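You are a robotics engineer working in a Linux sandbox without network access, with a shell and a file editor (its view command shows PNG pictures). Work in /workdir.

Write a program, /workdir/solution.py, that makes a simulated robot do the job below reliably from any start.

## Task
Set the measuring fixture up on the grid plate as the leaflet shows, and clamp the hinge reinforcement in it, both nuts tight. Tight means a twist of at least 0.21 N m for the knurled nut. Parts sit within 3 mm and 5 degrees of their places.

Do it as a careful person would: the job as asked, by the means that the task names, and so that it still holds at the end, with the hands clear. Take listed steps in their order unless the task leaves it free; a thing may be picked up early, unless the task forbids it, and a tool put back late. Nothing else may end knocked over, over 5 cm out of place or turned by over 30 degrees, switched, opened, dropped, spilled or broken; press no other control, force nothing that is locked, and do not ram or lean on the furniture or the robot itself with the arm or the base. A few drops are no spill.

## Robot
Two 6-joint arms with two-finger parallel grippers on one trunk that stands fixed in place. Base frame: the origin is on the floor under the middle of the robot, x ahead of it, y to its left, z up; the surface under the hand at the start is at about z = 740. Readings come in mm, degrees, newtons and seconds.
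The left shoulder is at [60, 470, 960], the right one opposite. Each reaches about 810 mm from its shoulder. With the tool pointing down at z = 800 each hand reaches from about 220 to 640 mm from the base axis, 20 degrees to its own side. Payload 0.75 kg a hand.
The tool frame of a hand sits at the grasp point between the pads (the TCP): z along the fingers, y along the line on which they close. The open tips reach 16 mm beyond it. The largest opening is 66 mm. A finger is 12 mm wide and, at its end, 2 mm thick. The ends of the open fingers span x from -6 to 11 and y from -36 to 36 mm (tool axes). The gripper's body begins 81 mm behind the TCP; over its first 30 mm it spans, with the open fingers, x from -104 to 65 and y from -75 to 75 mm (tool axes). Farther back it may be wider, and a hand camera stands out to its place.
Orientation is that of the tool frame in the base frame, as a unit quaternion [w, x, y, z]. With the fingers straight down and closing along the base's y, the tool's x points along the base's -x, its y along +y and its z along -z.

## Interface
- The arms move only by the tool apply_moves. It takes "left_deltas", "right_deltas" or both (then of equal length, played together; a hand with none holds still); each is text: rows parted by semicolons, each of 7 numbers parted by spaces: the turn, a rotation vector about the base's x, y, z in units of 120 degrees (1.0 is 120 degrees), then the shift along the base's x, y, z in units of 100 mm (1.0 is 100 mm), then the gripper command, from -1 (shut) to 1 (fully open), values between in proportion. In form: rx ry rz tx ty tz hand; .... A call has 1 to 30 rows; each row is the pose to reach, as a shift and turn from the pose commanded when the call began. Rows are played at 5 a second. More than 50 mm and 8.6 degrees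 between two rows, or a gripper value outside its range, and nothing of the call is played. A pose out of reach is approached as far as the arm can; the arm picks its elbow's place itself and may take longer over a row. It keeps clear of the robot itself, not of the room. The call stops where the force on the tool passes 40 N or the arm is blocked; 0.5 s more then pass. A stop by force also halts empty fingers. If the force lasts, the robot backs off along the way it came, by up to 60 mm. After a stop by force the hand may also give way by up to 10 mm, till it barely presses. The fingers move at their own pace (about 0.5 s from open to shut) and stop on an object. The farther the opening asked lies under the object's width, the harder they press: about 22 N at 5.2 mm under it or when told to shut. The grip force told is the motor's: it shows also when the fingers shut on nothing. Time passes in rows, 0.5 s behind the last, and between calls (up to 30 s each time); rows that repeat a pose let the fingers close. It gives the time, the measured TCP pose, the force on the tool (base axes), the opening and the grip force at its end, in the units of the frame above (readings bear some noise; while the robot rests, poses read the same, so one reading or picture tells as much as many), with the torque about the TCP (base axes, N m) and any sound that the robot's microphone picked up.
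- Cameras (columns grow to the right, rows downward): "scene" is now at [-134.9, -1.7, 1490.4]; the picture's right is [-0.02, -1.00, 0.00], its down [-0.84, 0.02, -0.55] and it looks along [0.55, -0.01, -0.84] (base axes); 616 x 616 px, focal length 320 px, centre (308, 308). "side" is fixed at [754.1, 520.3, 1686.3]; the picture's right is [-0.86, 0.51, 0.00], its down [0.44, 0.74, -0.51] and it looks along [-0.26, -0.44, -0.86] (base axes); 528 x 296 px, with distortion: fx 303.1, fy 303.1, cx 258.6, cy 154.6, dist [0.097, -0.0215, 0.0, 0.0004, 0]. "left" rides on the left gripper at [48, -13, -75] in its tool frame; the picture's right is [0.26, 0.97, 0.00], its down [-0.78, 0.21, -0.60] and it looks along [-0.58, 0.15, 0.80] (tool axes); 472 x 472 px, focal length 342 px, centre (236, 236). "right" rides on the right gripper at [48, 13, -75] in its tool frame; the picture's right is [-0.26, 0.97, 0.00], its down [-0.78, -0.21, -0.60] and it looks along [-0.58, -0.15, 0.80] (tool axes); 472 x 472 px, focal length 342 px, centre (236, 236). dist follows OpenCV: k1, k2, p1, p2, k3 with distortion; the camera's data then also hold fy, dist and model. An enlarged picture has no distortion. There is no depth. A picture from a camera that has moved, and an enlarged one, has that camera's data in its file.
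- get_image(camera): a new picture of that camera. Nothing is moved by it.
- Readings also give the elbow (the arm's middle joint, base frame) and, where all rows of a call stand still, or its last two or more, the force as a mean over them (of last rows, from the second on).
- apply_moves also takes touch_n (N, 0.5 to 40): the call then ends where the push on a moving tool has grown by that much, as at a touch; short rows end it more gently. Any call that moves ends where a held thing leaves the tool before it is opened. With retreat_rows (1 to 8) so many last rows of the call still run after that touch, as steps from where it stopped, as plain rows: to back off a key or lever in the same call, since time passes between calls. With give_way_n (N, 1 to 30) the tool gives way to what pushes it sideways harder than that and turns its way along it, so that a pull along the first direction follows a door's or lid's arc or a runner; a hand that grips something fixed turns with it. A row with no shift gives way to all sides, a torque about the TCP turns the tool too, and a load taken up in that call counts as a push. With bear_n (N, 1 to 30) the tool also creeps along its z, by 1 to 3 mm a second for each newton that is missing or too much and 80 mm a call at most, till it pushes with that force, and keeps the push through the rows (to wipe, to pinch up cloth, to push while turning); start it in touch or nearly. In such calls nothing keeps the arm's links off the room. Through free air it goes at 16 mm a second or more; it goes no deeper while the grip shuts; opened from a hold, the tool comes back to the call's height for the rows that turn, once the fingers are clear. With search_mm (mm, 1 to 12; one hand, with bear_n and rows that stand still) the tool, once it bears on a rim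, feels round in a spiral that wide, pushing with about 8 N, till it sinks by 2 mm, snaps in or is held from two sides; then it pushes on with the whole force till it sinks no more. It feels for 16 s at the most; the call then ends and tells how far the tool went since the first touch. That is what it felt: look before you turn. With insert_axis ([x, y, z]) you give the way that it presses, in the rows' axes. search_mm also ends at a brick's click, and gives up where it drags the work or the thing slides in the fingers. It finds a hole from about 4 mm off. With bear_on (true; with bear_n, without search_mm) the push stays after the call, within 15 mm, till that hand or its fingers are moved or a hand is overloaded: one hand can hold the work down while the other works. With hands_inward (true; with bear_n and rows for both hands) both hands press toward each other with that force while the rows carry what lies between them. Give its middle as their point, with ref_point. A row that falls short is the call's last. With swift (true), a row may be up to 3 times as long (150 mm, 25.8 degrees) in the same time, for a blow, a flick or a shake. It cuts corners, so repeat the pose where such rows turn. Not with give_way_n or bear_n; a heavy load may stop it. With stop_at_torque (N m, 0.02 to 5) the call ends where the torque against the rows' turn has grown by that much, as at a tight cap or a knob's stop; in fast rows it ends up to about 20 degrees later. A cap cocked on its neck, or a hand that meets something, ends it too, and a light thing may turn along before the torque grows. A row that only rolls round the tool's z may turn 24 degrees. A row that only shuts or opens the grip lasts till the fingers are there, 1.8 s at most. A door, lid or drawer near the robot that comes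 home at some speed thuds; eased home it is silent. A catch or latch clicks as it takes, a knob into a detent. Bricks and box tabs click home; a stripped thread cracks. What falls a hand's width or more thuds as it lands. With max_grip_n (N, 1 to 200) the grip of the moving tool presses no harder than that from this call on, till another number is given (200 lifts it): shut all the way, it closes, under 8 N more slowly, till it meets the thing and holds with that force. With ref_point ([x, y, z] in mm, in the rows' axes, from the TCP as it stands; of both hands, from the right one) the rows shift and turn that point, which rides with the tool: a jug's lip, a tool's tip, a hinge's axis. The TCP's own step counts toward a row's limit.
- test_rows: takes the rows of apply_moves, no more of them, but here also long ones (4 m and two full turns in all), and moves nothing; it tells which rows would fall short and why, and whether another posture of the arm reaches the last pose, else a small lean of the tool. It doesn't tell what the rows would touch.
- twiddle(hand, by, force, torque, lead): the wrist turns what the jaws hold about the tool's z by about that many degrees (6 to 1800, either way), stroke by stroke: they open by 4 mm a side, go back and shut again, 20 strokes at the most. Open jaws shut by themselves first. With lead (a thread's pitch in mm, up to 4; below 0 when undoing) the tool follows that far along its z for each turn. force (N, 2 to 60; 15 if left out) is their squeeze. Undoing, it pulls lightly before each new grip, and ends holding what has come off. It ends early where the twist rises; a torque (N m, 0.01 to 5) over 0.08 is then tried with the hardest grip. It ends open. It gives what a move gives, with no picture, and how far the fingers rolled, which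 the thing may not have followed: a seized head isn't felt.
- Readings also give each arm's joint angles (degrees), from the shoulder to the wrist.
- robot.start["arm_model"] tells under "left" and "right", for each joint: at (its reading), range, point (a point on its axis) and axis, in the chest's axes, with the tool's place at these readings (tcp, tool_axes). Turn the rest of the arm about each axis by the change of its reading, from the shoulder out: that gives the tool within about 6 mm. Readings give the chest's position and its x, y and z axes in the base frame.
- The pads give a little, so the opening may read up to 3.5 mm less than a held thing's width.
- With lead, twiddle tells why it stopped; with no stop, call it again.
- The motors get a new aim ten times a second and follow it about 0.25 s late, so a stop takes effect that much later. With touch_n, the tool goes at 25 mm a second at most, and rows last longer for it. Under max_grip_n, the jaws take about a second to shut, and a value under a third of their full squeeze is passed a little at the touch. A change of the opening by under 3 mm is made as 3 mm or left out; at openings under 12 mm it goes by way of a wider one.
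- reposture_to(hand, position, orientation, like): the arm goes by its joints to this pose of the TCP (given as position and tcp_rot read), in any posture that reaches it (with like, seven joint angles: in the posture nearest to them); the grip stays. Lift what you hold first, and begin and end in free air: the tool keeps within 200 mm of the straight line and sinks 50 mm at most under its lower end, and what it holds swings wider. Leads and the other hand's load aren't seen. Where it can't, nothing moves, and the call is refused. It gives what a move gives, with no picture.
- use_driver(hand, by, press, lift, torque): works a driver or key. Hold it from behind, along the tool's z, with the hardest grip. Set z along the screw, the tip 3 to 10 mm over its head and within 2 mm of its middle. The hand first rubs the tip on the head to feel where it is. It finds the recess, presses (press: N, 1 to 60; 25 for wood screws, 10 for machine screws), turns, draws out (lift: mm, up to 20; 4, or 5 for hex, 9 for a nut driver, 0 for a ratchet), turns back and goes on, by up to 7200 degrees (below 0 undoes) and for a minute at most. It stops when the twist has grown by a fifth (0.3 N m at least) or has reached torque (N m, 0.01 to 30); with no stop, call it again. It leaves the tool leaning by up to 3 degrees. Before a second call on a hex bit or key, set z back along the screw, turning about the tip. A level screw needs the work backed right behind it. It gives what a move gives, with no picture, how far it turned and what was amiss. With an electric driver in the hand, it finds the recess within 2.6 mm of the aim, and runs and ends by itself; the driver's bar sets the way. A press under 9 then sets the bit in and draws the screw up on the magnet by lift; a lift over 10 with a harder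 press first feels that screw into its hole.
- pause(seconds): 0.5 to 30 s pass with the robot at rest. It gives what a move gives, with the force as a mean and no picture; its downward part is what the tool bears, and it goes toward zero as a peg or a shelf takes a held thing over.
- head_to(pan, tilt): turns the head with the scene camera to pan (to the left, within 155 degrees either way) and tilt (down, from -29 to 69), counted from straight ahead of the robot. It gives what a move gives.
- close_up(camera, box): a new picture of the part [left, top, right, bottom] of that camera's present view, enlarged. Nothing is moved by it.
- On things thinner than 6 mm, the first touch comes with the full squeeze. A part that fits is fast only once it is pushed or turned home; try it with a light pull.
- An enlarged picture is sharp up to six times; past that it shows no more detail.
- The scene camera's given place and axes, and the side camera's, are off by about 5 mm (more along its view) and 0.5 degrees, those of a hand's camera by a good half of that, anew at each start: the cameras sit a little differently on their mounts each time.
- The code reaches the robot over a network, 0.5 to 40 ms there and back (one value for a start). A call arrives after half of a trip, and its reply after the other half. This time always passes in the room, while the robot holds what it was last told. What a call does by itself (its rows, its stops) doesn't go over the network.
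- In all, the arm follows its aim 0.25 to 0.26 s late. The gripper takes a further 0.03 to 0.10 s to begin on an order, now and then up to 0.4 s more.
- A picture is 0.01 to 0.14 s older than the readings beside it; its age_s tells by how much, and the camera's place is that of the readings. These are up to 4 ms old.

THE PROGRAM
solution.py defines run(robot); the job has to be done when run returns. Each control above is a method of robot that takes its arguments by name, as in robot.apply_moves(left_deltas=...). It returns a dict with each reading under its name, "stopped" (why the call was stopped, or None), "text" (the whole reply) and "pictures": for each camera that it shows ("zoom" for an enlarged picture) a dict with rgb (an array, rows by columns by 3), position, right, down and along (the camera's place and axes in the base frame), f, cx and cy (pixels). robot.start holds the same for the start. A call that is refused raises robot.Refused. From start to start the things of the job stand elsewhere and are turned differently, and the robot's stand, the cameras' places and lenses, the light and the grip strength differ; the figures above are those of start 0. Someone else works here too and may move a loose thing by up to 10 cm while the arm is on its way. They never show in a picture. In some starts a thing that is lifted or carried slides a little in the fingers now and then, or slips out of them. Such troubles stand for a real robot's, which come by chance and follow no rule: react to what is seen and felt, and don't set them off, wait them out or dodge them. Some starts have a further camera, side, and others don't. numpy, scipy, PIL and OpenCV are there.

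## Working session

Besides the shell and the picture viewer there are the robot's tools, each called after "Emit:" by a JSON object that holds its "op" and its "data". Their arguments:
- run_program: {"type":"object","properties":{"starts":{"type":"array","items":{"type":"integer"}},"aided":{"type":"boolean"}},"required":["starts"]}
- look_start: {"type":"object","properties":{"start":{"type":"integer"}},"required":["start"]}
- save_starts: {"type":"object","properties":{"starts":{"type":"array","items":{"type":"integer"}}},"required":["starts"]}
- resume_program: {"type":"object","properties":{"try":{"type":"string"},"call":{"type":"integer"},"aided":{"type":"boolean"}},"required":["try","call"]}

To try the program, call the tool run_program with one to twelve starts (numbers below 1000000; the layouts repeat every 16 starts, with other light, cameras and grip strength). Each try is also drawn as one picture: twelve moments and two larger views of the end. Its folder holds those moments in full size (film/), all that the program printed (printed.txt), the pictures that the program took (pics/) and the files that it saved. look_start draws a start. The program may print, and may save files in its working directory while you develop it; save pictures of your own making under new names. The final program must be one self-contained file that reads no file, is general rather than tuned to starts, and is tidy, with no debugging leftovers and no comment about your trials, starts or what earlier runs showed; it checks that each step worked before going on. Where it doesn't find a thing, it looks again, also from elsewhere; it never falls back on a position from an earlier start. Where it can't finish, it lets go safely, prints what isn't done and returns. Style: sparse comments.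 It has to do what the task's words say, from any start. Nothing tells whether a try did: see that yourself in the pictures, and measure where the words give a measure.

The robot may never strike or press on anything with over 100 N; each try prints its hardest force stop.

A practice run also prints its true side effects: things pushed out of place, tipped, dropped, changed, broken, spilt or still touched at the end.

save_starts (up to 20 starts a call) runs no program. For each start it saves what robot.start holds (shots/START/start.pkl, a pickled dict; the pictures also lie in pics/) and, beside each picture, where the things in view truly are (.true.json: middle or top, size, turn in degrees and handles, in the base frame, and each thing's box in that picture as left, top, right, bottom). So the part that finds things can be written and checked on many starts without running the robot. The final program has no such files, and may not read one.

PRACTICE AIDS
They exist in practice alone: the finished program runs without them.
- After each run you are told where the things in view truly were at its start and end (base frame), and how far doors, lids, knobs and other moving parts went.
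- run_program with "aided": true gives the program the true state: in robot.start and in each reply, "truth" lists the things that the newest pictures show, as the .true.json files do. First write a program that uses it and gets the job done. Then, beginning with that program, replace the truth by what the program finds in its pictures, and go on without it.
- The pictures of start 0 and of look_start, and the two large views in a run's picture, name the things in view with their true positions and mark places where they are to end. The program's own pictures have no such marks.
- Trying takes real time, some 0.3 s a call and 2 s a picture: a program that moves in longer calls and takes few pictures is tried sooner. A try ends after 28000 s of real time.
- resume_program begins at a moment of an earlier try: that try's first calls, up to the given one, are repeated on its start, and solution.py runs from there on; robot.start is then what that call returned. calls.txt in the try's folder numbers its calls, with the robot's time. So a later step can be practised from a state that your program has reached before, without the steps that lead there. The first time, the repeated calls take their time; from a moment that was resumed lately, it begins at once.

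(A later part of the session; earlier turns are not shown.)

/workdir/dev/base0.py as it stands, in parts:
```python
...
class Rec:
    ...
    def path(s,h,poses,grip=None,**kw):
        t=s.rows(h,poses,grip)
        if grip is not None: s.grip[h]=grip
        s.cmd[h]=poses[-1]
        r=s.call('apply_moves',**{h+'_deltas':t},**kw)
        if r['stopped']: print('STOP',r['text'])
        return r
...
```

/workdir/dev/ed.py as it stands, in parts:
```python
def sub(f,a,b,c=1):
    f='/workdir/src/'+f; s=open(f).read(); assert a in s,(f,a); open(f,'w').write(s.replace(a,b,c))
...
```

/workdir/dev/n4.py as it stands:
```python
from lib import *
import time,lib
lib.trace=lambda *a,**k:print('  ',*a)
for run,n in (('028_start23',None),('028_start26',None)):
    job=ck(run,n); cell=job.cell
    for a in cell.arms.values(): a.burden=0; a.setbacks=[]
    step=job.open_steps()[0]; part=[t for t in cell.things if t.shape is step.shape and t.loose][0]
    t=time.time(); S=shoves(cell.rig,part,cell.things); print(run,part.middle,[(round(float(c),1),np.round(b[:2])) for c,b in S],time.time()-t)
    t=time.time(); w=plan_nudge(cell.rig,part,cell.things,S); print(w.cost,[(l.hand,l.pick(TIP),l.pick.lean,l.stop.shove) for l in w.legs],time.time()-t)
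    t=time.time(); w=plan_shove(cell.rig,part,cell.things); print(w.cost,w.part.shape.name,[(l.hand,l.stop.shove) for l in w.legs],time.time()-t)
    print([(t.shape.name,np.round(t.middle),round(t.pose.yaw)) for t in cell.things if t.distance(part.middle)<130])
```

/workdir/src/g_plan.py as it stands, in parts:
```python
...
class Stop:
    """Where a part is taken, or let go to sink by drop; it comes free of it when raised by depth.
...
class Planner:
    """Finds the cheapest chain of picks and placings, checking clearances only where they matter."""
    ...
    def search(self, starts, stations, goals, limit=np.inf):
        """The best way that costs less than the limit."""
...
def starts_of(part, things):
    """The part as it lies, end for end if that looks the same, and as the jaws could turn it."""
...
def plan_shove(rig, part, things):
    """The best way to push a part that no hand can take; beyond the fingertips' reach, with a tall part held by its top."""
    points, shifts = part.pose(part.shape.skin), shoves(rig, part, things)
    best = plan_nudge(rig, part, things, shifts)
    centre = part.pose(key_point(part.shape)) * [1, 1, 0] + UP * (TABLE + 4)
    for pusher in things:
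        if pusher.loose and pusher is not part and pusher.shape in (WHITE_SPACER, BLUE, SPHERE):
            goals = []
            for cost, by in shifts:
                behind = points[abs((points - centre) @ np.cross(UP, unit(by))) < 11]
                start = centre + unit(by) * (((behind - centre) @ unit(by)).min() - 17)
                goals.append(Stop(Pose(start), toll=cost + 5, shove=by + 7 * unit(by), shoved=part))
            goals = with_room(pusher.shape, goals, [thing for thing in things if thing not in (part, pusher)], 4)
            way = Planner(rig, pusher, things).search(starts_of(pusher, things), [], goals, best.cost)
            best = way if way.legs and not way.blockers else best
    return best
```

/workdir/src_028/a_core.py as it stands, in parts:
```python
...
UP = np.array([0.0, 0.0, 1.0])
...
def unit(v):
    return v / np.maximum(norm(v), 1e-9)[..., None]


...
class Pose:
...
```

```bash
cd /workdir; cat dev/ed.py; python3 - <<'E'
import sys; sys.path.insert(0,'dev')
from ed import *
sub('src/g_plan.py','''            for cost, by in shifts:
                behind = points[abs((points - centre) @ np.cross(UP, unit(by))) < 11]
                start = centre + unit(by) * (((behind - centre) @ unit(by)).min() - 17)
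                goals.append(Stop(Pose(start), toll=cost + 5, shove=by + 7 * unit(by), shoved=part))
''','''            for (cost, by), aside in itertools.product(shifts, (0, -6, 6)):
                way, side = unit(by), np.cross(UP, unit(by))
                behind = points[abs((points - centre) @ side - aside) < 11]
                start = centre + aside * side + way * (((behind - centre) @ way).min() - 17)
                goals.append(Stop(Pose(start), toll=cost + 5 + abs(aside) / 3, shove=by + 7 * way, shoved=part))
''')
sub('src/g_plan.py','''            way = Planner(rig, pusher, things).search(starts_of(pusher, things), [], goals, best.cost)
            best = way if way.legs and not way.blockers else best''','''            found = Planner(rig, pusher, things).search(starts_of(pusher, things), [], goals, best.cost)
            best = found if found.legs and not found.blockers else best''')
E
cd dev; python3 n4.py
```

```text
def sub(f,a,b,c=1):
    f='/workdir/src/'+f; s=open(f).read(); assert a in s,(f,a); open(f,'w').write(s.replace(a,b,c))
def cut(f,a,b,new):
    f='/workdir/src/'+f; s=open(f).read(); i=s.index(a); j=s.index(b,i) if b else len(s); open(f,'w').write(s[:i]+new+s[j:])
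028_start23 [582.01  73.03 751.  ] [(2.8, array([-60.,   0.])), (3.5, array([-58., -16.])), (7.7, array([-35., -20.])), (12.2, array([-10., -17.])), (11.8, array([ -0., -20.])), (9.7, array([ 28., -28.]))] 2.4489035606384277
inf [] 0.252300500869751
inf blue column [] 3.1139447689056396
[('plate', array([ 534., -131.,  750.]), 0), ('stud', array([609., -56., 781.]), 0), ('wide rack', array([594., 169., 751.]), 0), ('narrow rack', array([464., 169., 751.]), 0), ('gold column', array([559., -56., 768.]), 0), ('blue column', array([582.,  73., 751.]), 1)]
028_start26 [688.75 -70.   749.98] [(4.7, array([-52., -30.])), (4.7, array([-42., -42.])), (5.5, array([-30., -52.])), (6.8, array([-16., -58.])), (9.2, array([ -0., -40.])), (12.1, array([ 10., -39.]))] 1.0777208805084229
inf [] 0.0365447998046875
25.04674358166638 white spacer [('right', array([ -0., -47.,   0.]))] 1.2323057651519775
[('plate', array([528.,  66., 750.]), 0), ('stud', array([603., -10., 801.]), 0), ('leaflet', array([828., 106., 870.]), -7), ('hinge reinforcement', array([ 728., -249.,  755.]), -110), ('rest pad', array([689., -70., 750.]), 0)]Traceback (most recent call last):
  File "<stdin>", line 3, in <module>
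  File "/workdir/dev/ed.py", line 2, in sub
    f='/workdir/src/'+f; s=open(f).read(); assert a in s,(f,a); open(f,'w').write(s.replace(a,b,c))
                           ~~~~^^^
FileNotFoundError: [Errno 2] No such file or directory: '/workdir/src/src/g_plan.py'
```

```bash
cd /workdir; cat src/i_work.py
```

```text
# ---------------------------------------------------------------- taking and placing

PINCH = np.array([2.5, 0, 8])
PROBES = np.vstack([[0, 0, 0], circle(1.2, count=6)[[3, 0, 2, 4, 1, 5]], circle(2.3, count=8)[[4, 0, 2, 6, 3, 5, 1, 7]]])


class Worker:
    """One hand's work with one part."""

    def __init__(self, cell, hand, part):
        self.cell, self.rig, self.arm, self.hand = cell, cell.rig, cell.arms[hand], hand
        self.part, self.shape = part, part.shape
        self.load, self.width, self.free_level = None, 0.0, 0.0

    def surroundings(self):
        near = [thing for thing in self.cell.others(self.part) if thing.distance(self.arm.tool.p) < 210]
        return near + jaws(self.arm.tool, self.arm.gap)

    def look_at_part(self, reach, anew=False):
        """The part's pose as seen within reach of where it was; anew, in whatever way it may rest."""
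        part, shape, known = self.part, self.shape, self.surroundings()
        view = self.cell.close_up(self.hand, part.pose(shape.corners), reach + 2)
        seen = find_near(part, view, known, reach)
        if anew and not part.depth and (seen.score < 0.6 or part.pose.lean > 45):
            other = explain(shape, view.project(part.pose(key_point(shape))), view, known + [Thing(PLATE, self.cell.plate)])
            other = judge(shape, other.pose, view, known, CLOSELY)
            seen = other if other.score > seen.score + 0.04 else seen
        trace("look", seen.middle - part.middle, wrap(seen.pose.yaw - part.pose.yaw), seen.score, view=view, things=[seen])  # dev
        if seen.score < SEEN:
            raise Absent("the %s is not where it was" % shape.name)
        pose = upright_like(seen.pose, shape, part.pose)
        shift, spin = seen.middle - part.middle, turn_of(pose.R @ part.pose.R.T)
        part.depth = max(seen.depth, part.depth * (norm(shift[:2]) < 6))
        if abs(shift[2]) < 3 and norm(spin[:2]) < 4:
            part.pose = part.pose.turned(rz(spin[2]), part.middle).shifted(shift * [1, 1, 0])
        else:
            part.pose = pose
        return pose

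    def way_in(self, stop, tool):
        """The shift from the tool's place at a stop to where the open hand comes from."""
        hover = Planner(self.rig, self.part, self.cell.things).approach(stop, self.hand, tool, self.width)[1]
        return (hover or tool.raised(0.8 * HOVER)).p - tool.p

    def grasp(self, leg):
        arm, planned, self.width = self.arm, self.part.pose, leg.hold.width
        relative, back = planned.inv() * leg.pick, self.way_in(leg.start, leg.pick)
        self.cell.park(but=self.hand)
        self.cell.go(arm, arm.joints(leg.pick.shifted(back)))
        seen = self.look_at_part(20, anew=True)
        distance, angle = apart(self.shape, seen, planned)
        if distance > 8 or angle > 10 or arm.joints(seen * relative, 0.3 * SPARE) is None:
            raise Surprise("the %s lies otherwise than thought" % self.shape.name)
        arm.opening, way, self.free_level = leg.start.opening(self.width), -unit(back), leg.pick.p[2] + 30
        arm.glide((seen * relative).shifted(0.75 * back))
        arm.glide((seen * relative).shifted(-24 * way), 8)
        seen = self.look_at_part(5)
        arm.settle((seen * relative).shifted(-3 * way), PINCH, way, 1.0)
        if arm.advance(PINCH, (seen * relative)(PINCH), way)[0] > 2.5:
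            raise Trouble("the hand does not get down to the %s" % self.shape.name)
        self.close(seen * planned.inv() * leg.start.pose)

    def close(self, pose):
        """Shuts the jaws on the part, which comes to about this pose, centred between them."""
        arm, held = self.arm, self.arm.tool.inv() * pose
        arm.grip(*np.arange(arm.opening - 6, self.width, -4), 0)
        trace("grasp", held(self.shape.middle), arm.gap, arm.squeeze)  # dev
        if abs(arm.gap + 1.2 - self.width) > 3.5:
            raise Trouble("the %s was missed" % self.shape.name)
        centre = self.shape.middle * [0, 0, 1] if self.shape is not HINGE else [0, 6, 10]
        self.load = Thing(self.shape, held.shifted([0, -held(centre)[1], 0]), 0.0)
        self.free_level, arm.burden = arm.tool.p[2] + self.part.depth + 25, MASSES.get(self.shape, 0.0)

    def lift(self):
        """Takes the load up; returns whether it is still held well."""
        grasped = self.load.pose
        if self.part.depth or not self.arm.burden:
            self.arm.glide(self.arm.tool.raised(self.part.depth + 8), 4)
        self.arm.hoist(self.free_level + 5 - self.arm.tool.p[2])
        self.look_in_hand()
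        spans = [bearing_span(self.load.pose(face)) for _, width, face, _, _ in handles(self.shape) if width == self.width]
        trace("span", spans)  # dev
        return max(spans, default=9) > 3 or apart(self.shape, self.load.pose, grasped)[0] < 2.5

    def slid(self, pose, view, hiding):
        """The likeliest poses of the load if it has slid or tipped between the pads."""
        tool, shape, found = self.arm.tool, self.shape, []
        sight, part = unit(pose(shape.middle) - view.pose.p), chip(view, pose(shape.middle), shape.size + 16, 2.2)
        for depth, tip in itertools.product(np.arange(-12, 13, 3), np.arange(-24, 25, 6)):
            start = pose.turned(turn(tool.R[:, 1] * tip), tool(PINCH)).shifted(depth * sight)
            score, moved = slide(shape, start, part, 11, hiding, level=False)
            aside = (moved.p - start.p) @ tool.R[:, 1] + depth * sight @ tool.R[:, 1]
            found.append((score - 0.002 * aside ** 2, moved.shifted(-0.5 * aside * tool.R[:, 1])))
        return [pose for _, pose in sorted(found, key=lambda item: -item[0])[:4]]

    def look_in_hand(self):
        """Finds how the load sits in the jaws."""
        tool, shape, hiding = self.arm.tool, self.shape, self.surroundings()
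        if self.arm.gap < self.width - 6:
            raise Trouble("the %s has left the hand" % shape.name)
        known = tool * self.load.pose
        view = self.cell.close_up(self.hand, known(shape.corners), 13)
        usual = 0.9 * outline(shape, known, view, hiding)[3].sum() + 1

        def fit(pose, prior):
            pose, score, _ = refine(shape, pose, [chip(view, pose(shape.middle), shape.size + 4, 9)], (1.5, 1, 1.5, 1, 5, 1),
                                    hiding, prior, tool.R, prior.local(tool(PINCH)))
            return pose, score * min(1, outline(shape, pose, view, hiding)[3].sum() / usual) ** 0.6

        near = slide(shape, known, chip(view, known(shape.middle), shape.size + 8, 3), 4, hiding, level=False)[1]
        pose, score = fit(near, known)
        for _ in range(3):
            other, better = max((fit(start, start) for start in self.slid(pose, view, hiding)), key=lambda item: item[1])
            if better < score + 0.06:
                break
            trace("wide", score, better, apart(shape, other, pose))  # dev
            pose, score = other, better
        held, pivot = upright_like(tool.inv() * pose, shape, self.load.pose), self.load.pose.local(PINCH)
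        trace("in hand", score, held(pivot) - self.load.pose(pivot), turn_of(held.R @ self.load.pose.R.T),  # dev
              view=view, things=[Thing(shape, pose)])  # dev
        if score < SEEN:
            raise Trouble("the %s is not seen in the hand" % shape.name)
        self.load.pose = held

    def holding_at(self, pose):
        """The tool's pose that brings the load to a pose."""
        return pose * self.load.pose.inv()

    def offset(self, goal):
        return goal.inv() * self.arm.tool * self.load.pose

    def carry(self, goal, depth):
        self.free_level = 0.0
        self.cell.go(self.arm, self.arm.joints(self.holding_at(goal.raised(depth + 16))), self.load, [self.part])
        self.free_level = self.arm.tool.p[2]
        self.look_in_hand()

    def probes(self, goal):
        """The goal, then places around it."""
        return [goal.shifted(probe) for probe in PROBES @ rz(azimuth_from(self.hand, goal.p)).T]

    def enter(self, goal, depth):
        """Feels the load into its hole, or over its stud or pins."""
        arm = self.arm
        for probe in self.probes(goal):
            arm.settle(self.holding_at(probe.raised(depth + 3)), self.load.pose.p, -UP)
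            left, lead = arm.advance(self.load.pose.p, goal.p + UP * (depth - 4.5), -UP, 3.5)
            trace("enter", probe.p - goal.p, self.offset(goal).p - UP * depth, self.offset(goal).lean, lead)  # dev
            if left < 1.3:
                self.look_in_hand()
                if self.offset(goal).p[2] < depth - 2 and self.offset(goal).lean < 6:
                    return
            arm.glide(self.holding_at(goal.raised(depth + 14)), 6)
            self.look_in_hand()
        raise Trouble("the %s does not go in" % self.shape.name)

    def sink(self, goal):
        """Takes the entered load down to the goal."""
        arm = self.arm
        arm.shift(-UP * max(self.offset(goal).p[2] - 4, 0))
        left, lead = arm.advance(self.load.pose.p, goal.p, -UP, 7)
        trace("home", self.offset(goal).p, self.offset(goal).lean, lead, arm.force)  # dev
        if left > 3:
            raise Trouble("the %s sticks" % self.shape.name)

    def set_down(self, goal):
        """Takes the load straight down until it bears."""
        self.arm.glide(self.holding_at(goal.raised(4)), 6)
        _, lead = self.arm.advance(self.load.pose.p, goal.p - 2.5 * UP, -UP, 1.5)
        trace("down", self.offset(goal).p, self.offset(goal).lean, lead)  # dev
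        self.arm.shift(UP * lead)

    def release(self, stop):
        """Opens by degrees, so that the part does not jump, and withdraws."""
        self.part.pose, self.part.depth, self.part.vouched = stop.seat, stop.depth + stop.drop, False
        self.load, self.arm.burden = None, 0.0
        self.arm.grip(*np.maximum(self.width + np.array([-3.5, -3.5, 0, 0, 4, JAW_PLAY]), 12))
        self.arm.glide(self.arm.tool.shifted(self.way_in(stop, self.arm.tool)), 10)
        self.free_level = 0.0

    def check(self):
        """Whether the part rests as it was meant to."""
        meant = self.part.pose
        if agree(self.shape, self.look_at_part(5, anew=True), meant):
            self.part.pose = meant
        return self.part.pose is meant

    def place(self, leg):
        stop = leg.stop
        goal = upright_like(stop.pose, self.shape, leg.place * self.load.pose)
        self.carry(goal, stop.depth)
        if stop.depth:
            self.enter(goal, stop.depth)
            self.sink(goal.raised(0 if stop.drop else 1.5))
        else:
            self.set_down(goal)
        self.release(stop)
        return self.check()

    def straighten(self, stop):
        """Turns the load about its stud into its place."""
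        aim = stop.seat
        for _ in range(4):
            self.arm.glide(self.holding_at(aim), 2)
            aim = aim * Pose(R=rz(-self.offset(stop.seat).yaw))
            trace("straighten", self.offset(stop.seat).yaw, self.arm.force)  # dev
            if abs(self.offset(stop.seat).yaw) < 1:
                break
        self.release(stop)
        return self.check()

    def shove(self, leg):
        """Pushes another part along the table with the load."""
        arm, stop = self.arm, leg.stop
        start = upright_like(stop.pose, self.shape, leg.place * self.load.pose)
        self.carry(start, 5)
        arm.settle(self.holding_at(start), self.load.pose.p, -UP, 1.0)
        arm.glide(self.holding_at(start.shifted(stop.shove)), 3)
        stop.shoved.pose = stop.shoved.pose.shifted(stop.shove - 7 * unit(stop.shove))
        arm.glide(arm.tool.shifted(-5 * unit(stop.shove)), 3)
        arm.glide(arm.tool.raised(25))
        self.put_down()

    def nudge(self, leg):
        """Pushes the part along the table with the shut fingertips."""
        arm, planned, shove = self.arm, self.part.pose, leg.stop.shove
        self.cell.park(but=self.hand)
        self.cell.go(arm, arm.joints(leg.pick.raised(45)))
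        seen = self.look_at_part(20, anew=True)
        if max(apart(self.shape, seen, planned)) > 5:
            raise Surprise("the %s lies otherwise than thought" % self.shape.name)
        start = leg.pick.shifted((seen(self.shape.middle) - planned(self.shape.middle)) * [1, 1, 0])
        arm.grip(0)
        self.free_level = leg.pick.p[2] + 45
        arm.glide(start.raised(20))
        arm.settle(start.raised(8), TIP, -UP, 1.0)
        arm.advance(TIP, start(TIP), -UP)
        self.cell.forget(self.part)
        arm.glide(start.shifted(shove), 3)
        trace("nudged", arm.tool.p - start.p - shove)  # dev
        self.rise()
        arm.grip(OPEN / 2)

    def put_down(self):
        """Sets the load down at a free place."""
        self.look_in_hand()
        others, hold = self.cell.others(self.part), Hold(self.load.pose.inv(), self.width, 0)
        stops = table_stops(self.shape, others, 8) + hole_stops(self.shape, others, self.cell.plate)
        leg = Planner(self.rig, self.part, self.cell.things, [hold]).best_at(stops, hand=self.hand)[1]
        if leg is None:
            raise Trouble("there is no place for the %s" % self.shape.name)
        Worker.place(self, leg)

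    def move(self, leg):
        """Does a leg of the part's way; returns whether the part rests at its end."""
        if leg.hold is None:
            return self.nudge(leg)
        self.grasp(leg)
        if self.shape is FINGER and norm(self.part.pose.p - leg.stop.seat.p) < 3:
            return self.straighten(leg.stop)
        if not self.lift():
            Worker.place(self, Leg(leg.hand, leg.hold, None, leg.pick, None, leg.start))
            raise Surprise("the %s slid in the hand" % self.shape.name)
        return self.shove(leg) if leg.stop.shoved else self.place(leg)

    def rise(self):
        if self.arm.tool.p[2] < self.free_level - 2:
            self.arm.glide(self.arm.tool.raised(self.free_level - self.arm.tool.p[2]), 5)

    def back_out(self):
        """After trouble, leaves the hand empty and free."""
        arm = self.arm
        for _ in range(4):
            if not self.load or arm.gap < self.width - 6:
                break
            try:
                self.rise()
                self.put_down()
            except Trouble as trouble:
                trace("TROUBLE again", str(trouble))  # dev
                arm.setbacks.append(arm.tool)
        if self.load and arm.gap > self.width - 6:
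            self.lower()
        if self.load:
            self.cell.forget(self.part)
            self.load, arm.burden = None, 0.0
        arm.grip(max(arm.opening, arm.gap + JAW_PLAY, self.width + JAW_PLAY))
        with contextlib.suppress(Trouble):
            self.rise()

    def lower(self):
        """Takes the load straight down onto whatever is below."""
        with contextlib.suppress(Trouble):
            self.arm.glide(self.arm.tool.raised(-6), 2)
            for _ in range(6):
                if self.arm.advance(PINCH, UP * TABLE, -UP, 7)[1] > 7:
                    break


# ---------------------------------------------------------------- running a nut down its stud

PITCH, KNURL, STRIDE, TIGHT = 1.25, 28.0, 4.0, 0.21


def wrench_hold(tilt):
    """The tool's pose in the nut's frame for turning it, the fingertips clear of what it clamps."""
    R = tool_axes(0, tilt)
    tool = Pose(-R @ [2.5, 0, 10], R)
    return tool.raised(5.5 - tool(EXTREMES[:4])[:, 2].min())


class NutRunner(Worker):
    """Turns a nut by strokes of the leaning hand about the stud."""

    def swing(self, seat, hand, hold, heights):
        """The longest run of the nut's turns, falling, through which a hand can follow it in this hold."""
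        arm = self.cell.arms[hand]
        obstacles = Obstacles([thing for thing in self.cell.others(self.part) if thing.distance(seat.p) < 330])
        centre = azimuth_from(hand, seat.p) - heading(hold.R[:, 2] if abs(hold.R[2, 2]) < 0.99 else -hold.R[:, 0])

        def free(angle):
            tools = [Pose(seat.p + UP * height, rz(angle)) * hold for height in heights]
            q = arm.joints(tools[0], SPARE)
            if q is None or q[2] < 49 or q[4] < 14 or abs(q[[3, 5]]).max() > 150:
                return False
            bodies = [hand_bodies(hand, tool, KNURL + JAW_PLAY) for tool in tools]
            return all(obstacles.clearance(body[2:], 6) > 5 and obstacles.clearance(body[:2], 4) > 3 for body in bodies)

        angles = centre + np.arange(60, -61, -STRIDE)
        return max((list(run) for ok, run in itertools.groupby(angles, free) if ok), key=len, default=[])

    def arc(self, seat, hold, angles, height):
        poses = [Pose(seat.p + UP * (height + PITCH * (angle - angles[0]) / 360), rz(angle)) * hold for angle in angles]
        path = [q for q in map(self.arm.joints, poses) if q is not None]
        if len(path) < 3:
            raise Trouble("the %s hand cannot turn the nut" % self.hand)
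        return path

    def place(self, leg):
        """Starts the nut on its thread."""
        seat, height = leg.stop.pose, leg.stop.depth
        now = (leg.place * self.load.pose).yaw
        angles = self.swing(seat, self.hand, self.load.pose.inv(), [height - 2])
        angles = angles if len(angles) > 3 else now + np.arange(10, -11, -STRIDE)
        trace("swing", len(angles))  # dev
        goal = Pose(seat.p, rz(angles[0]))
        self.carry(goal, height)
        return self.start(goal, height, angles)

    def start(self, goal, height, angles):
        """Presses the nut on and turns it, until a light pull leaves it there."""
        arm = self.arm
        for probe in self.probes(goal):
            arm.settle(self.holding_at(probe.raised(height + 3)), self.load.pose.p, -UP)
            arm.advance(self.load.pose.p, goal.p + UP * (height - 4), -UP)
            arm.follow(self.arc(probe, self.load.pose.inv(), angles, height - 3))
            arm.glide(arm.tool.raised(4), 2)
            self.look_in_hand()
            trace("pulled", self.offset(goal).p - UP * height, arm.force)  # dev
            if self.offset(goal).p[2] < height - 0.5:
                arm.glide(arm.tool.raised(-1), 2)
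                self.release(Stop(goal.raised(self.offset(goal).p[2])))
                self.part.depth = 4
                return True
            arm.glide(arm.tool.raised(12), 4)
        raise Trouble("the nut does not take its thread")

    def best_swing(self, seat):
        """The hand, hold and turns for the longest strokes."""
        def merit(way):
            hand, hold, angles = way
            tool = Pose(seat.p, rz(np.mean(angles or [0]))) * hold
            return min(len(angles), 22) + hold.lean / 30 - self.cell.arms[hand].misgivings(tool.p, tool.R)

        return max(((hand, hold, self.swing(seat, hand, hold, [0, 8]))
                    for hand in SIDE for hold in map(wrench_hold, (25, 30, 35, *range(38, 60, 2)))), key=merit)

    def height(self, seat):
        """How high the nut stands over its seat, by a look."""
        view = self.cell.close_up(self.hand, self.part.pose(NUT.corners), 10)
        hiding = self.surroundings()
        seen = max((judge(NUT, seat.raised(rise), view, hiding, (0.6, 0.6, 3, 0.1, 0.1, 0.1)) for rise in range(11)),
                   key=lambda thing: thing.score)
        trace("nut", seen.pose.p - seat.p, seen.score, view=view, things=[seen])  # dev
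        if seen.score < SEEN:
            raise Absent("the nut is not seen on its stud")
        self.part.pose = seat.raised(max(seen.pose.p[2] - seat.p[2], 0))
        return self.part.pose.p[2] - seat.p[2]

    def stroke(self, seat, hold, angles, height, **options):
        """Grips, turns, lets go and swings back; returns how far the hand turned and whether the twist stopped it."""
        arm, path = self.arm, self.arc(seat, hold, angles, height)
        arm.grip(0)
        if abs(arm.gap + 1.2 - KNURL) > 3.5:
            raise Trouble("the nut was missed")
        before = arm.tool
        stopped = arm.follow(path[1:], **options)
        turned = -turn_of(arm.tool.R @ before.R.T)[2]
        trace("stroke", (arm.tool * hold.inv()).p - seat.p - UP * height, turned, arm.moment[2], arm.force, arm.gap, arm.squeeze)  # dev
        arm.grip(KNURL + JAW_PLAY)
        if arm.follow([q for q, angle in zip(path, angles) if angles[0] - angle < max(turned - 2, 1)][::-1]):
            raise Trouble("the %s hand was stopped" % self.hand)
        return turned, "torque" in (stopped or "")

    def spin(self, seat, hold, angles, height, drop):
        """Strokes for the nut to sink by drop, or until it keeps resisting."""
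        sunk, stalls = 0.0, 0
        while sunk < drop and stalls < 3:
            turned, stalled = self.stroke(seat, hold, angles, max(height - sunk, 0), stop_at_torque=0.3)
            sunk, stalls = sunk + PITCH * max(turned, 10) / 360, (stalls + 1) * stalled

    def tighten(self, seat, hold, angles):
        """Turns with the whole grip until the nut meets the wanted twist twice running."""
        for _ in range(5):
            for _ in range(3):
                self.stroke(seat, hold, angles, 0)
            if all(self.stroke(seat, hold, angles, 0, stop_at_torque=TIGHT)[1] for _ in range(2)):
                return True
        return False

    def take_position(self, seat):
        """Brings the open jaws around the nut; returns the hold and the turns of a stroke."""
        self.hand, hold, angles = self.best_swing(seat)
        trace("strokes", self.hand, 180 - hold.lean, len(angles))  # dev
        if len(angles) < 4:
            raise Trouble("no hand has room to turn the nut")
        arm = self.arm = self.cell.arms[self.hand]
        first = Pose(self.part.pose.p, rz(angles[0])) * hold
        self.cell.park(but=self.hand)
        self.cell.go(arm, arm.joints(first.raised(30)))
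        arm.opening, self.free_level = KNURL + JAW_PLAY, first.p[2] + 30
        arm.glide(first.raised(20), 8)
        arm.glide(first, 4)
        stretched = min(q[2] for q in self.arc(seat, hold, angles, 0)) < 53
        return hold, np.linspace(angles[0], angles[-1], len(angles) if stretched else len(angles) // 2 + 1)

    def run_down(self, seat):
        """Turns the nut down to its seat and tight; returns whether the twist was felt."""
        hold, angles = self.take_position(seat)
        heights = [self.height(seat)]
        while heights[-1] > 1.5:
            self.spin(seat, hold, angles, heights[-1], min(2.5, heights[-1] - 0.5))
            heights.append(self.height(seat))
            if len(heights) > 3 and heights[-4] - heights[-1] < 1:
                self.part.placed = heights[-1] < 8.5
                raise Trouble("the nut does not go down")
        self.spin(seat, hold, angles, heights[-1], heights[-1] + 0.5)
        felt = self.tighten(seat, hold, angles[angles > angles[0] - 50])
        if self.height(seat) > 1.5:
            raise Trouble("the nut is not down")
        self.rise()
        return felt
```

```bash
cd /workdir; python3 - <<'E'
import sys; sys.path.insert(0,'dev')
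from ed import *
sub('g_plan.py','''            for cost, by in shifts:
                behind = points[abs((points - centre) @ np.cross(UP, unit(by))) < 11]
                start = centre + unit(by) * (((behind - centre) @ unit(by)).min() - 17)
                goals.append(Stop(Pose(start), toll=cost + 5, shove=by + 7 * unit(by), shoved=part))
''','''            for (cost, by), aside in itertools.product(shifts, (0, -6, 6)):
                way, side = unit(by), np.cross(UP, unit(by))
                behind = points[abs((points - centre) @ side - aside) < 11]
                start = centre + aside * side + way * (((behind - centre) @ way).min() - 17)
                goals.append(Stop(Pose(start), toll=cost + 5 + abs(aside) / 3, shove=by + 7 * way, shoved=part))
''')
sub('g_plan.py','''            way = Planner(rig, pusher, things).search(starts_of(pusher, things), [], goals, best.cost)
            best = way if way.legs and not way.blockers else best''','''            found = Planner(rig, pusher, things).search(starts_of(pusher, things), [], goals, best.cost)
            best = found if found.legs and not found.blockers else best''')
E
cat dev/build.py; python3 dev/build.py rec.py; cd dev; python3 n4.py; head -20 lib.py
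```

```text
"""build.py [exp files...]: concatenates src (+ dev extras) into solution.py"""
import sys,glob
s=''.join(open(f).read() for f in sorted(glob.glob('/workdir/src/*.py')))
for f in sys.argv[1:]: s+='\n\n'+open('/workdir/dev/'+f).read()
open('/workdir/solution.py','w').write(s); compile(s,'solution.py','exec'); print(len(s.splitlines()),'lines')
2725 lines
028_start23 [582.01  73.03 751.  ] [(2.8, array([-60.,   0.])), (3.5, array([-58., -16.])), (7.7, array([-35., -20.])), (12.2, array([-10., -17.])), (11.8, array([ -0., -20.])), (9.7, array([ 28., -28.]))] 2.5630760192871094
inf [] 0.266643762588501
13.36945909111584 reference sphere [('left', array([-67.,   0.,   0.]))] 3.402710199356079
[('plate', array([ 534., -131.,  750.]), 0), ('stud', array([609., -56., 781.]), 0), ('wide rack', array([594., 169., 751.]), 0), ('narrow rack', array([464., 169., 751.]), 0), ('gold column', array([559., -56., 768.]), 0), ('blue column', array([582.,  73., 751.]), 1)]
028_start26 [688.75 -70.   749.98] [(4.7, array([-52., -30.])), (4.7, array([-42., -42.])), (5.5, array([-30., -52.])), (6.8, array([-16., -58.])), (9.2, array([ -0., -40.])), (12.1, array([ 10., -39.]))] 1.1451008319854736
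inf [] 0.03994178771972656
24.973460792664028 white spacer [('right', array([ -0., -47.,   0.]))] 1.515639066696167
[('plate', array([528.,  66., 750.]), 0), ('stud', array([603., -10., 801.]), 0), ('leaflet', array([828., 106., 870.]), -7), ('hinge reinforcement', array([ 728., -249.,  755.]), -110), ('rest pad', array([689., -70., 750.]), 0)]
import glob,os,pickle,sys
_here=os.path.dirname(os.path.abspath(__file__))
exec(compile(''.join(open(f).read() for f in sorted(glob.glob(_here+'/../src/*.py'))),'all_src','exec'))
np.set_printoptions(precision=2, suppress=True, linewidth=200)
def save(name,rgb): cv2.imwrite('/workdir/tmp/'+name,np.ascontiguousarray(rgb[...,::-1]))
def grid(ims,cols):
    h=max(i.shape[0] for i in ims);w=max(i.shape[1] for i in ims)
    M=np.zeros((((len(ims)+cols-1)//cols)*h,cols*w,3),np.uint8)
    for k,i in enumerate(ims): M[k//cols*h:k//cols*h+i.shape[0],k%cols*w:k%cols*w+i.shape[1]]=i
    return M
def load(d):
    f=open(('/workdir/runs/' if '/' not in d else '')+d+'/log.pkl','rb'); L=[]
    while True:
        try: L.append(_Un(f).load())
        except (EOFError,pickle.UnpicklingError): return L
def mkview(d):
    v=View.__new__(View); v.__dict__.update(d); return v
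class _Un(pickle.Unpickler):
    def persistent_load(s,i): return Pose(i[1],np.array(i[2]))
def rect(v,o,ex,ey,w,h,s=8,step=5,gam=.7):
```

```bash
cd /workdir; cat src/j_job.py src/h_cell.py
```

```text
# ---------------------------------------------------------------- the job

@dataclass(eq=False)
class Step:
    """A part's place in the plate's frame, how deep it is set in, and from how high it is let go."""
    shape: Shape
    place: tuple
    depth: float
    drop: float


STEPS = [Step(GOLD, (25, 75, -14), 14, 3), Step(GOLD, (-25, 75, -14), 14, 3),
         Step(BLUE, (25, -75, -14), 14, 3), Step(BLUE, (-25, -75, -14), 14, 3),
         Step(PAD, (25, 75, 20), 10, 3), Step(PAD, (25, -75, 40), 10, 3),
         Step(PIN, (-25, 75, 20), 10, 3), Step(PIN, (-25, -75, 40), 10, 3),
         Step(BLACK_SPACER, (75, 75, 0), 62, 2.5), Step(WHITE_SPACER, (75, -75, 0), 82, 2.5),
         Step(HINGE, (0, 0, 40), 13, 1.5),
         Step(FINGER, (75, 75, 42), 20, 1.5), Step(FINGER, (75, -75, 62), 20, 1.5),
         Step(NUT, (75, 75, 52), 10, 0), Step(NUT, (75, -75, 72), 10, 0),
         Step(SPHERE, (-75, 125, -14), 14, 3), Step(SPHERE, (-75, -125, -14), 14, 3)]
PATIENCE = 20


class Job:
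    def __init__(self, robot):
        self.cell = Cell(robot)
        self.rig, self.worker, self.trouble, self.lost = self.cell.rig, None, None, []
        self.tightened, self.corrections, self.clamps_checked = {}, collections.Counter(), False
        self.reachable, self.strandings = set(), dict.fromkeys(PARTS, 0)

    def seat(self, step):
        return self.cell.plate * Pose(step.place)

    def part_at(self, step):
        """The part that has been set in a step's place, if any."""
        return next((thing for thing in self.cell.things if thing.placed and thing.shape is step.shape
                     and norm((thing.pose.p - self.seat(step).p)[:2]) < 5), None)

    def open_steps(self):
        return [step for step in STEPS if not self.part_at(step) or (step.shape is NUT and step not in self.tightened)]

    def goal(self, step):
        seat = self.seat(step)
        bearing = (HINGE, FINGER) if step.shape in (FINGER, NUT) else ()
        seats = tuple(thing for thing in self.cell.things
                      if thing.placed and (thing.distance(seat.p) < 3 or thing.shape in bearing))
        return Stop(seat.raised(step.drop), step.depth - step.drop, 0, step.drop, seats)

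    def to_come(self, before=None):
        """The parts of the fixture that are yet to be set, up to a step."""
        return [Thing(step.shape, self.seat(step), placed=True)
                for step in itertools.takewhile(lambda step: step is not before, self.open_steps())
                if not self.part_at(step)]

    def stranded(self):
        """A loose part that would be hard to take once the fixture has grown."""
        fixed, loose = split_loose(self.cell.things)
        for part in (part for part in loose if part not in self.reachable):
            self.reachable.add(part)
            last = [step for step in STEPS if step.shape is part.shape][-1]
            now, later = (Planner(self.rig, part, things).best_at(starts_of(part, things), 14)[0]
                          for things in (fixed, fixed + self.to_come(last)))
            if later > min(now + 3, 14) and last is not self.open_steps()[0]:
                self.reachable.remove(part)
                return part
        return None

    def aside(self, part, room=()):
        """The way to a free place on the table, out of the room that another part needs."""
        others = self.cell.others(part) + self.to_come() + list(room)
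        return plan(self.rig, part, self.cell.things, table_stops(part.shape, others, 8))

    def first_move(self, ways):
        """What to do first on the best of these ways: a part and its leg."""
        way, room = min(ways, key=lambda way: way.cost), []
        for _ in range(3):
            if not way.legs:
                break
            if not way.blockers:
                trace("=====", way.part.shape.name, way.cost, [(leg.hand, round(180 - leg.place.lean)) for leg in way.legs], way.legs[0].start.skew)  # dev
                return way.part, way.legs[0]
            room += way.room
            ways = [self.aside(blocker, room) for blocker in way.blockers]
            way = min(ways, key=lambda way: way.cost)
        for stuck in ways:
            way = plan_shove(self.rig, stuck.part, self.cell.things)
            if way.legs:
                trace("===== shove", stuck.part.shape.name, way.cost, way.part.shape.name, way.legs[0].stop.shove)  # dev
                return way.part, way.legs[0]
        for stuck in ways:
            self.cell.verify(stuck.part)
        raise Stuck("no way was found to take the %s" % way.part.shape.name)

    def choose(self, step, goal):
        part = self.stranded()
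        if part:
            self.strandings[part.shape] += 1
            try:
                if self.strandings[part.shape] < 10:
                    return self.first_move([self.aside(part)])
            except Trouble:
                self.reachable.add(part)
        ways, loose = [], [thing for thing in self.cell.things if thing.shape is step.shape and thing.loose]
        for part in sorted(loose, key=lambda thing: -thing.pose.p[1] * np.sign(step.place[1])):
            ways.append(plan(self.rig, part, self.cell.things, [goal]))
            if ways[-1].cost < 7.5:
                break
        if not ways:
            self.lost = []
            raise Stuck("no %s was found" % step.shape.name)
        return self.first_move(ways)

    def accept(self, step, part):
        part.placed, part.vouched = True, False
        if step.shape is not NUT:
            part.pose, part.depth = self.seat(step), step.depth

    def set_part(self, step):
        """Does the next move toward having the step's part in its place."""
        for part in self.cell.things:
            if part.loose and part.shape is step.shape and agree(step.shape, part.pose, self.seat(step)):
                return self.accept(step, part)
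        goal = self.goal(step)
        part, leg = self.choose(step, goal)
        self.reachable.discard(part)
        self.worker = (NutRunner if leg.stop is goal and step.shape is NUT else Worker)(self.cell, leg.hand, part)
        if self.worker.move(leg) and leg.stop is goal:
            self.accept(step, part)

    def finger_is_true(self, step):
        """Looks at the finger under a step's nut; one that has turned is to be set anew, and its nut tightened again."""
        finger = self.part_at(STEPS[STEPS.index(step) - 2])
        seen = self.cell.inspect(finger, [finger.pose * Pose(R=rz(yaw)) for yaw in range(-40, 41, 10) if yaw])
        if seen is None or apart(FINGER, seen.pose, finger.pose)[1] < 3.3 + 0.5 * self.corrections[step]:
            return True
        self.corrections[step] += 1
        finger.pose, finger.placed = Pose(finger.pose.p, rz(seen.pose.yaw)), False
        self.tightened.pop(step, None)
        return False

    def clamp(self, step):
        if self.finger_is_true(step):
            self.worker = NutRunner(self.cell, "left", self.part_at(step))
            self.tightened[step] = self.worker.run_down(self.seat(step))

    def look_at_seat(self, step):
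        """A part that has left the hand may have come down in its place."""
        seat = self.seat(step)
        guesses = [seat.raised(rise) for rise in np.arange(0, min(step.depth, 20) + 1, 5)]
        guesses += [seat * Pose(R=rz(yaw)) for yaw in range(-180, 180, 15) if step.shape is FINGER]
        guesses += [guess * Pose(R=rz(yaw) @ rx(tip)) for guess in guesses for yaw in range(-6, 7, 2) for tip in (-5, 0, 5)
                    if step.shape is HINGE]
        seen = self.cell.inspect(Thing(step.shape, seat), guesses)
        if seen and seen.score > 0.45 and norm((seen.pose.p - seat.p)[:2]) < (15 if step.shape is HINGE else 3):
            seen.pose, seen.depth = upright_like(seen.pose, step.shape, seat), step.depth
            seen.placed, seen.vouched = step.shape is NUT, True
            self.cell.things.append(seen)

    def take_stock(self):
        """Backs out of the last trouble, and brings the picture of the table up to date."""
        cell, worker, trouble, steps = self.cell, self.worker, self.trouble, self.open_steps()
        self.worker = self.trouble = None
        if isinstance(trouble, Surprise):
            return
        if worker and trouble:
            worker.arm.setbacks.append(worker.arm.tool)
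            worker.back_out()
            if isinstance(trouble, Absent):
                (cell.verify if worker.part.placed else cell.disown)(worker.part)
            if worker.shape in cell.missing() and worker.shape is steps[0].shape and not self.part_at(steps[0]):
                self.look_at_seat(steps[0])
        cell.refresh()
        if cell.missing() and cell.missing() != self.lost:
            cell.search()
        self.lost = cell.missing()

    def work(self):
        tries = collections.Counter()
        while tries[len(self.open_steps())] < PATIENCE:
            tries[len(self.open_steps())] += 1
            try:
                self.take_stock()
                checkpoint(self)  # dev
                steps = self.open_steps()
                if steps and steps[0].shape is SPHERE and not self.clamps_checked:
                    self.clamps_checked = all([self.finger_is_true(step) for step in STEPS if step.shape is NUT])
                elif steps:
                    (self.clamp if self.part_at(steps[0]) else self.set_part)(steps[0])
                else:
                    return
            except Trouble as trouble:
                trace("TROUBLE", str(trouble))  # dev
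                self.trouble = trouble
                tries[len(self.open_steps())] += 3 * isinstance(trouble, Stuck)

    def leave(self):
        """Lets go of everything, and takes the hands clear."""
        with contextlib.suppress(Trouble):
            if self.worker:
                self.worker.back_out()
            self.cell.park()

    def report(self):
        steps = self.open_steps()
        for step in steps:
            side = "left " if step.place[1] > 0 else "right " if step.place[1] < 0 else ""
            print("Not done: the %s%s is not %s." % (side, step.shape.name, "tight" if self.part_at(step) else "in its place"))
        if steps and self.trouble:
            print("The last trouble: %s." % self.trouble)
        if not all(self.tightened.values()):
            print("A nut is down and was turned with the whole grip, but its twist was not felt.")
        if not steps:
            print("The fixture is set up and the hinge reinforcement is clamped.")


def run(robot):
    robot = Recorder(robot)  # dev
    job = Job(robot)
    try:
        job.cell.prepare()
        job.work()
    except Trouble as trouble:
        job.trouble = trouble
    job.leave()
    job.report()


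# ---------------------------------------------------------------- what stands where

PARK = {hand: ik(hand, np.array([250, 520 * side, 1020]), tool_axes(15 * side, 0)) for hand, side in SIDE.items()}


def looking(hand, target, distance, azimuth, elevation, roll=0):
    """The tool's pose at which the hand's camera looks at a target."""
    axes = rz(azimuth) @ ry(elevation) @ np.array([[0.0, 0, 1], [1, 0, 0], [0, 1, 0]]) @ rz(roll)
    return Pose(target - distance * axes[:, 2], axes) * CAMERA[hand].inv()


def calibration_postures(hand, plate, count=9):
    """Postures as unlike as can be, all with a good view of the plate; the safest comes first."""
    options = []
    for distance, swing, elevation, roll in itertools.product((200, 260, 330), (-45, 0, 45), (35, 55, 75), (-70, 0, 70)):
        pose = looking(hand, plate([-15, 30 * SIDE[hand], 0]), distance, azimuth_from(hand, plate.p) + swing, elevation, roll)
        q = ik(hand, pose.p, pose.R)
        if within_limits(q, 4 * SPARE) and q[4] > 18 and pose(EXTREMES)[:, 2].min() > 875 and pose.p[0] < plate.p[0] + 60:
            options.append((elevation - 0.2 * (abs(roll) + abs(swing)) + 0.01 * distance, q))
    Q = np.array([q for _, q in sorted(options, key=lambda option: -option[0])])
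    chosen = [0]
    while len(chosen) < min(count, len(Q)):
        chosen.append(int(np.argmax(norm((Q[:, None] - Q[chosen]) * [3, 2, 2, 1, 1.5, 1]).min(1))))
    order = [chosen.pop(0)]
    while chosen:
        order.append(chosen.pop(int(np.argmin(norm(Q[chosen] - Q[order[-1]])))))
    return Q[order]


def best_view(views, point):
    return max(views, key=lambda view: min(*view.project(point), *(view.size - view.project(point))) / view.f)


class Cell:
    """The things on the table, kept up to date by looking."""

    def __init__(self, robot):
        self.rig, self.things, self.ghosts, self.colours = Rig(robot), [], [], {}
        self.arms = self.rig.arms

    @property
    def plate(self):
        return self.rig.calibration.plate

    def others(self, *left_out):
        return [thing for thing in self.things if thing not in left_out]

    def go(self, arm, q, load=None, without=()):
        if arm.follow(route(arm, q, self.others(*without), load)):
            raise Trouble("the %s arm was stopped on its way" % arm.hand)

    def park(self, but=None):
        for hand, arm in self.arms.items():
            if hand != but and abs(arm.q - PARK[hand]).max() > 4:
                try:
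                    self.go(arm, PARK[hand])
                except Trouble:
                    arm.glide(arm.tool.shifted(UP * 40 + 15 * unit((SHOULDER[hand] - arm.tool.p) * [1, 1, 0])))
                    self.go(arm, PARK[hand])

    def close_up(self, camera, points, margin):
        view = self.rig.close_up(camera, points, margin)
        view.grey, view.table = self.colours[camera]
        view.shade, view.glare = (0.45, 0.85) if camera in SIDE else (0.0, 0.0)
        return view

    def find_plate(self):
        for pan, tilt in ((0, 50), (0, 44), (12, 50), (-12, 50)):
            self.rig.call("head_to", pan=pan, tilt=tilt)
            self.rig.lenses["scene"] = self.rig.picture("scene")
            view = self.rig.close_up("scene", box((390, 670), (-330, 330), (PLATE_TOP,)), 0)
            plate = match_grid(view, np.array([530, 0, PLATE_TOP]), np.arange(-10, 11, 2), 220, 21)[0]
            if plate is not None and self.aim_scene(plate):
                return plate
        raise Trouble("the plate was not found")

    def aim_scene(self, plate):
        """Takes the scene camera's true place and colours from the plate."""
        view = self.rig.close_up("scene", plate(HOLES), 40)
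        if sight_plate(view, plate, 40) is None:
            return False
        self.rig.lenses["scene"].pose = view.pose
        self.colours["scene"] = plate_tone(view, plate), table_tone(view, plate)
        return True

    def set_fixtures(self):
        plate = self.plate
        view = self.close_up("scene", plate(box((100, 480), (-330, 330), (-20, 200))), 0)
        self.things = [Thing(PLATE, plate, placed=True), *(Thing(STUD, plate * Pose(top), placed=True) for top in STUDS.values()),
                       locate(LEAFLET, plate * Pose([200, 0, -20]), view, 160, np.arange(-14, 15))]

    def calibrate(self, arm):
        calibration, colours = self.rig.calibration, []
        for q in calibration_postures(arm.hand, self.plate):
            self.go(arm, q)
            view = self.rig.picture(arm.hand)
            holes = sight_plate(view, self.plate, 70 if len(colours) < 3 else 15)
            if holes is not None and holes.sum() >= 8:
                calibration.add(arm.hand, arm.q, view, holes)
                calibration.solve()
                colours.append((plate_tone(view, self.plate), table_tone(view, self.plate)))
        if len(colours) < 4:
            raise Trouble("the %s camera does not see the plate" % arm.hand)
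        self.colours[arm.hand] = np.median(colours, axis=0)
        self.park()

    def prepare(self):
        for hand, arm in self.arms.items():
            arm.anchor(PARK[hand])
        self.rig.calibration.plate = self.find_plate()
        self.set_fixtures()
        for arm in self.arms.values():
            self.calibrate(arm)
        self.aim_scene(self.plate)
        self.set_fixtures()
        for shape, xy in RACKS.items():
            self.things.append(Thing(shape, self.plate * Pose([*xy, -20])))
            self.find_rack(self.things[-1], 30)
        self.survey()

    def find_rack(self, rack, swing):
        view = self.close_up("scene", rack.pose(rack.shape.corners), 130)
        rough = locate(rack.shape, rack.pose, view, 120, np.arange(-swing, swing + 1, 3))
        rack.pose = locate(rack.shape, rough.pose, view, 6, np.arange(-3, 4)).pose

    def missing(self):
        return [shape for shape, count in PARTS.items() for _ in range(count - sum(t.shape is shape for t in self.things))]

    def tiles(self):
        return [self.close_up("scene", box((x - 155, x + 155), (y - 160, y + 160), (750,)), 25)
                for x in (330, 640) for y in (-480, -160, 160, 480)]

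    def gone(self, thing, views):
        """Whether the views show that a thing is no longer in its place."""
        known, view = self.others(thing), best_view(views, thing.middle)
        if thing.vouched or share_shown(thing, view, [other for other in known if other.distance(thing.middle) < 400]) < 0.5:
            return False
        seen = judge(thing.shape, thing.pose, view, known)
        return seen.score < 0.22 or norm(seen.middle - thing.middle) > 9

    def forget(self, thing):
        self.things = self.others(thing)

    def survey(self):
        """Looks over the whole table from the head, and finds what is missing or has moved."""
        views = self.tiles()
        for thing in [thing for thing in self.things if thing.shape in (*PARTS, *RACKS) and self.gone(thing, views)]:
            trace("gone", thing.shape.name, thing.middle)  # dev
            if thing.shape in RACKS:
                self.find_rack(thing, 45)
            elif not thing.placed:
                self.forget(thing)
            elif HINGE not in self.missing():
                self.verify(thing)
        found = discover(views, self.missing(), self.things)
        ghosts = [thing for thing in found if any(norm(thing.middle - ghost) < 4 for ghost in self.ghosts)]
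        if ghosts:
            found = discover(views, self.missing(), self.things + ghosts)
        trace("found", len(found), len(ghosts), [(t.shape.name, t.middle, round(t.pose.lean)) for t in found if len(found) < 5])  # dev
        self.things += found
        for thing in found:
            if thing.score < 0.5:
                self.verify(thing)

    def refresh(self):
        """Parks the arms and makes sure that all is where it is believed to be."""
        self.park()
        views = [self.close_up("scene", box((260, 800), (y - 230, y + 230), (750,)), 0) for y in (-400, 0, 400)]
        if self.missing() or any(self.gone(thing, views) for thing in self.things if thing.shape in (*PARTS, *RACKS)):
            self.survey()

    def face(self, thing, distances=(170, 230, 300)):
        """Takes a hand's camera to where it sees a thing best; returns the hand, and what else it sees."""
        obstacles, options = Obstacles(self.things), []
        near = [other for other in self.others(thing) if other.distance(thing.middle) < 300]
        for hand, distance, swing, elevation in itertools.product(SIDE, distances, (-50, -25, 0, 25, 50), (30, 45, 60, 75, 90)):
            tool = looking(hand, thing.middle, distance, azimuth_from(hand, thing.middle) + swing, elevation)
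            q, lens = self.arms[hand].joints(tool, SPARE), copy.copy(self.rig.lenses[hand])
            if q is not None and obstacles.clearance(hand_bodies(hand, tool, OPEN), 30) > 25:
                lens.pose = tool * CAMERA[hand]
                shown = share_shown(thing, lens, near + jaws(tool, OPEN) + [Thing(BODY, Pose())])
                options.append((shown - 0.02 * strain(q) - distance / 1500 - abs(elevation - 55) / 300, hand, q))
        if not options:
            raise Trouble("no hand gets a view of the %s" % thing.shape.name)
        _, hand, q = max(options, key=lambda option: option[0])
        arm = self.arms[hand]
        self.park(but=hand)
        arm.opening = OPEN
        self.go(arm, q)
        return hand, self.others(thing) + jaws(arm.tool, arm.gap)

    def inspect(self, thing, guesses=()):
        """The thing as a hand's camera sees it, near its pose or near one of the guesses; None if it is not there."""
        hand, known = self.face(thing)
        view = self.close_up(hand, np.vstack([pose(thing.shape.corners) for pose in (thing.pose, *guesses)]), 8)
        seen = max((find_near(Thing(thing.shape, pose), view, known, 3 + 5 * (thing.shape is HINGE)) for pose in (thing.pose, *guesses)),
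                   key=lambda guess: guess.score)
        trace("inspect", thing.shape.name, seen.middle - thing.middle, wrap(seen.pose.yaw - thing.pose.yaw), seen.score, view=view, things=[seen])  # dev
        return seen if seen.score > SEEN else None

    def disown(self, thing):
        """Forgets a part that is not there, whatever the head's camera makes of that place."""
        self.forget(thing)
        self.ghosts.append(thing.middle)

    def verify(self, thing):
        """Keeps a doubtful part only if a close look shows it."""
        guesses = [thing.pose.raised(rise) for rise in (-6, -3, 3) if thing.placed]
        guesses += [thing.pose * Pose(R=rz(yaw)) for yaw in range(-40, 41, 10) if thing.shape is FINGER]
        thing.vouched = self.inspect(thing, guesses) is not None
        if not thing.vouched:
            self.disown(thing)

    def search(self):
        """Looks for the missing parts all over the table with the hands' cameras."""
        spots = box((260, 480, 720), (-520, -260, 0, 260, 520), (TABLE,))
        for spot in sorted(spots, key=lambda spot: norm(spot - (self.ghosts or [self.plate.p])[-1])):
            if not self.missing():
                break
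            with contextlib.suppress(Trouble):
                hand, known = self.face(Thing(NUT, Pose([*spot[:2], level_under(spot, self.things)])), (300, 360))
                view = self.close_up(hand, spot, 1000)
                for propped in (False, True):
                    for rough in discover([view], self.missing(), known, 0.25, propped):
                        seen = find_near(rough, self.close_up(hand, rough.pose(rough.shape.corners), 10), known, 5)
                        trace("searched", propped, seen.shape.name, seen.middle, rough.score, seen.score, view=view, things=[seen])  # dev
                        if seen.score > 0.45:
                            self.things.append(Thing(seen.shape, seen.pose if propped else rough.pose, depth=seen.depth, vouched=True))
                            known.append(self.things[-1])
```

```bash
cd /workdir; python3 dev/lint.py; rm -rf src_029; cp -r src src_029
```

```text
unused local at in pose_information
unused local pair in hinge_reinforcement
unused local top in hinge_reinforcement
unused local smooth in chip
unused local shows in colour_match
unused local tone in colour_match
unused local tips in leanings
unused local possible in explain
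unused local back in detours
unused local skin in holds_of
unused local palms in approach
unused local barred in best_at
unused local tools in search
unused local pivot in starts_of
unused local ways in table_stops
unused local needed in hole_stops
unused local room in first_move
unused restore
unused reducer_override
unused persistent_load
unused restore
unused _tb
unknown attrs {'PRIOR'}
```

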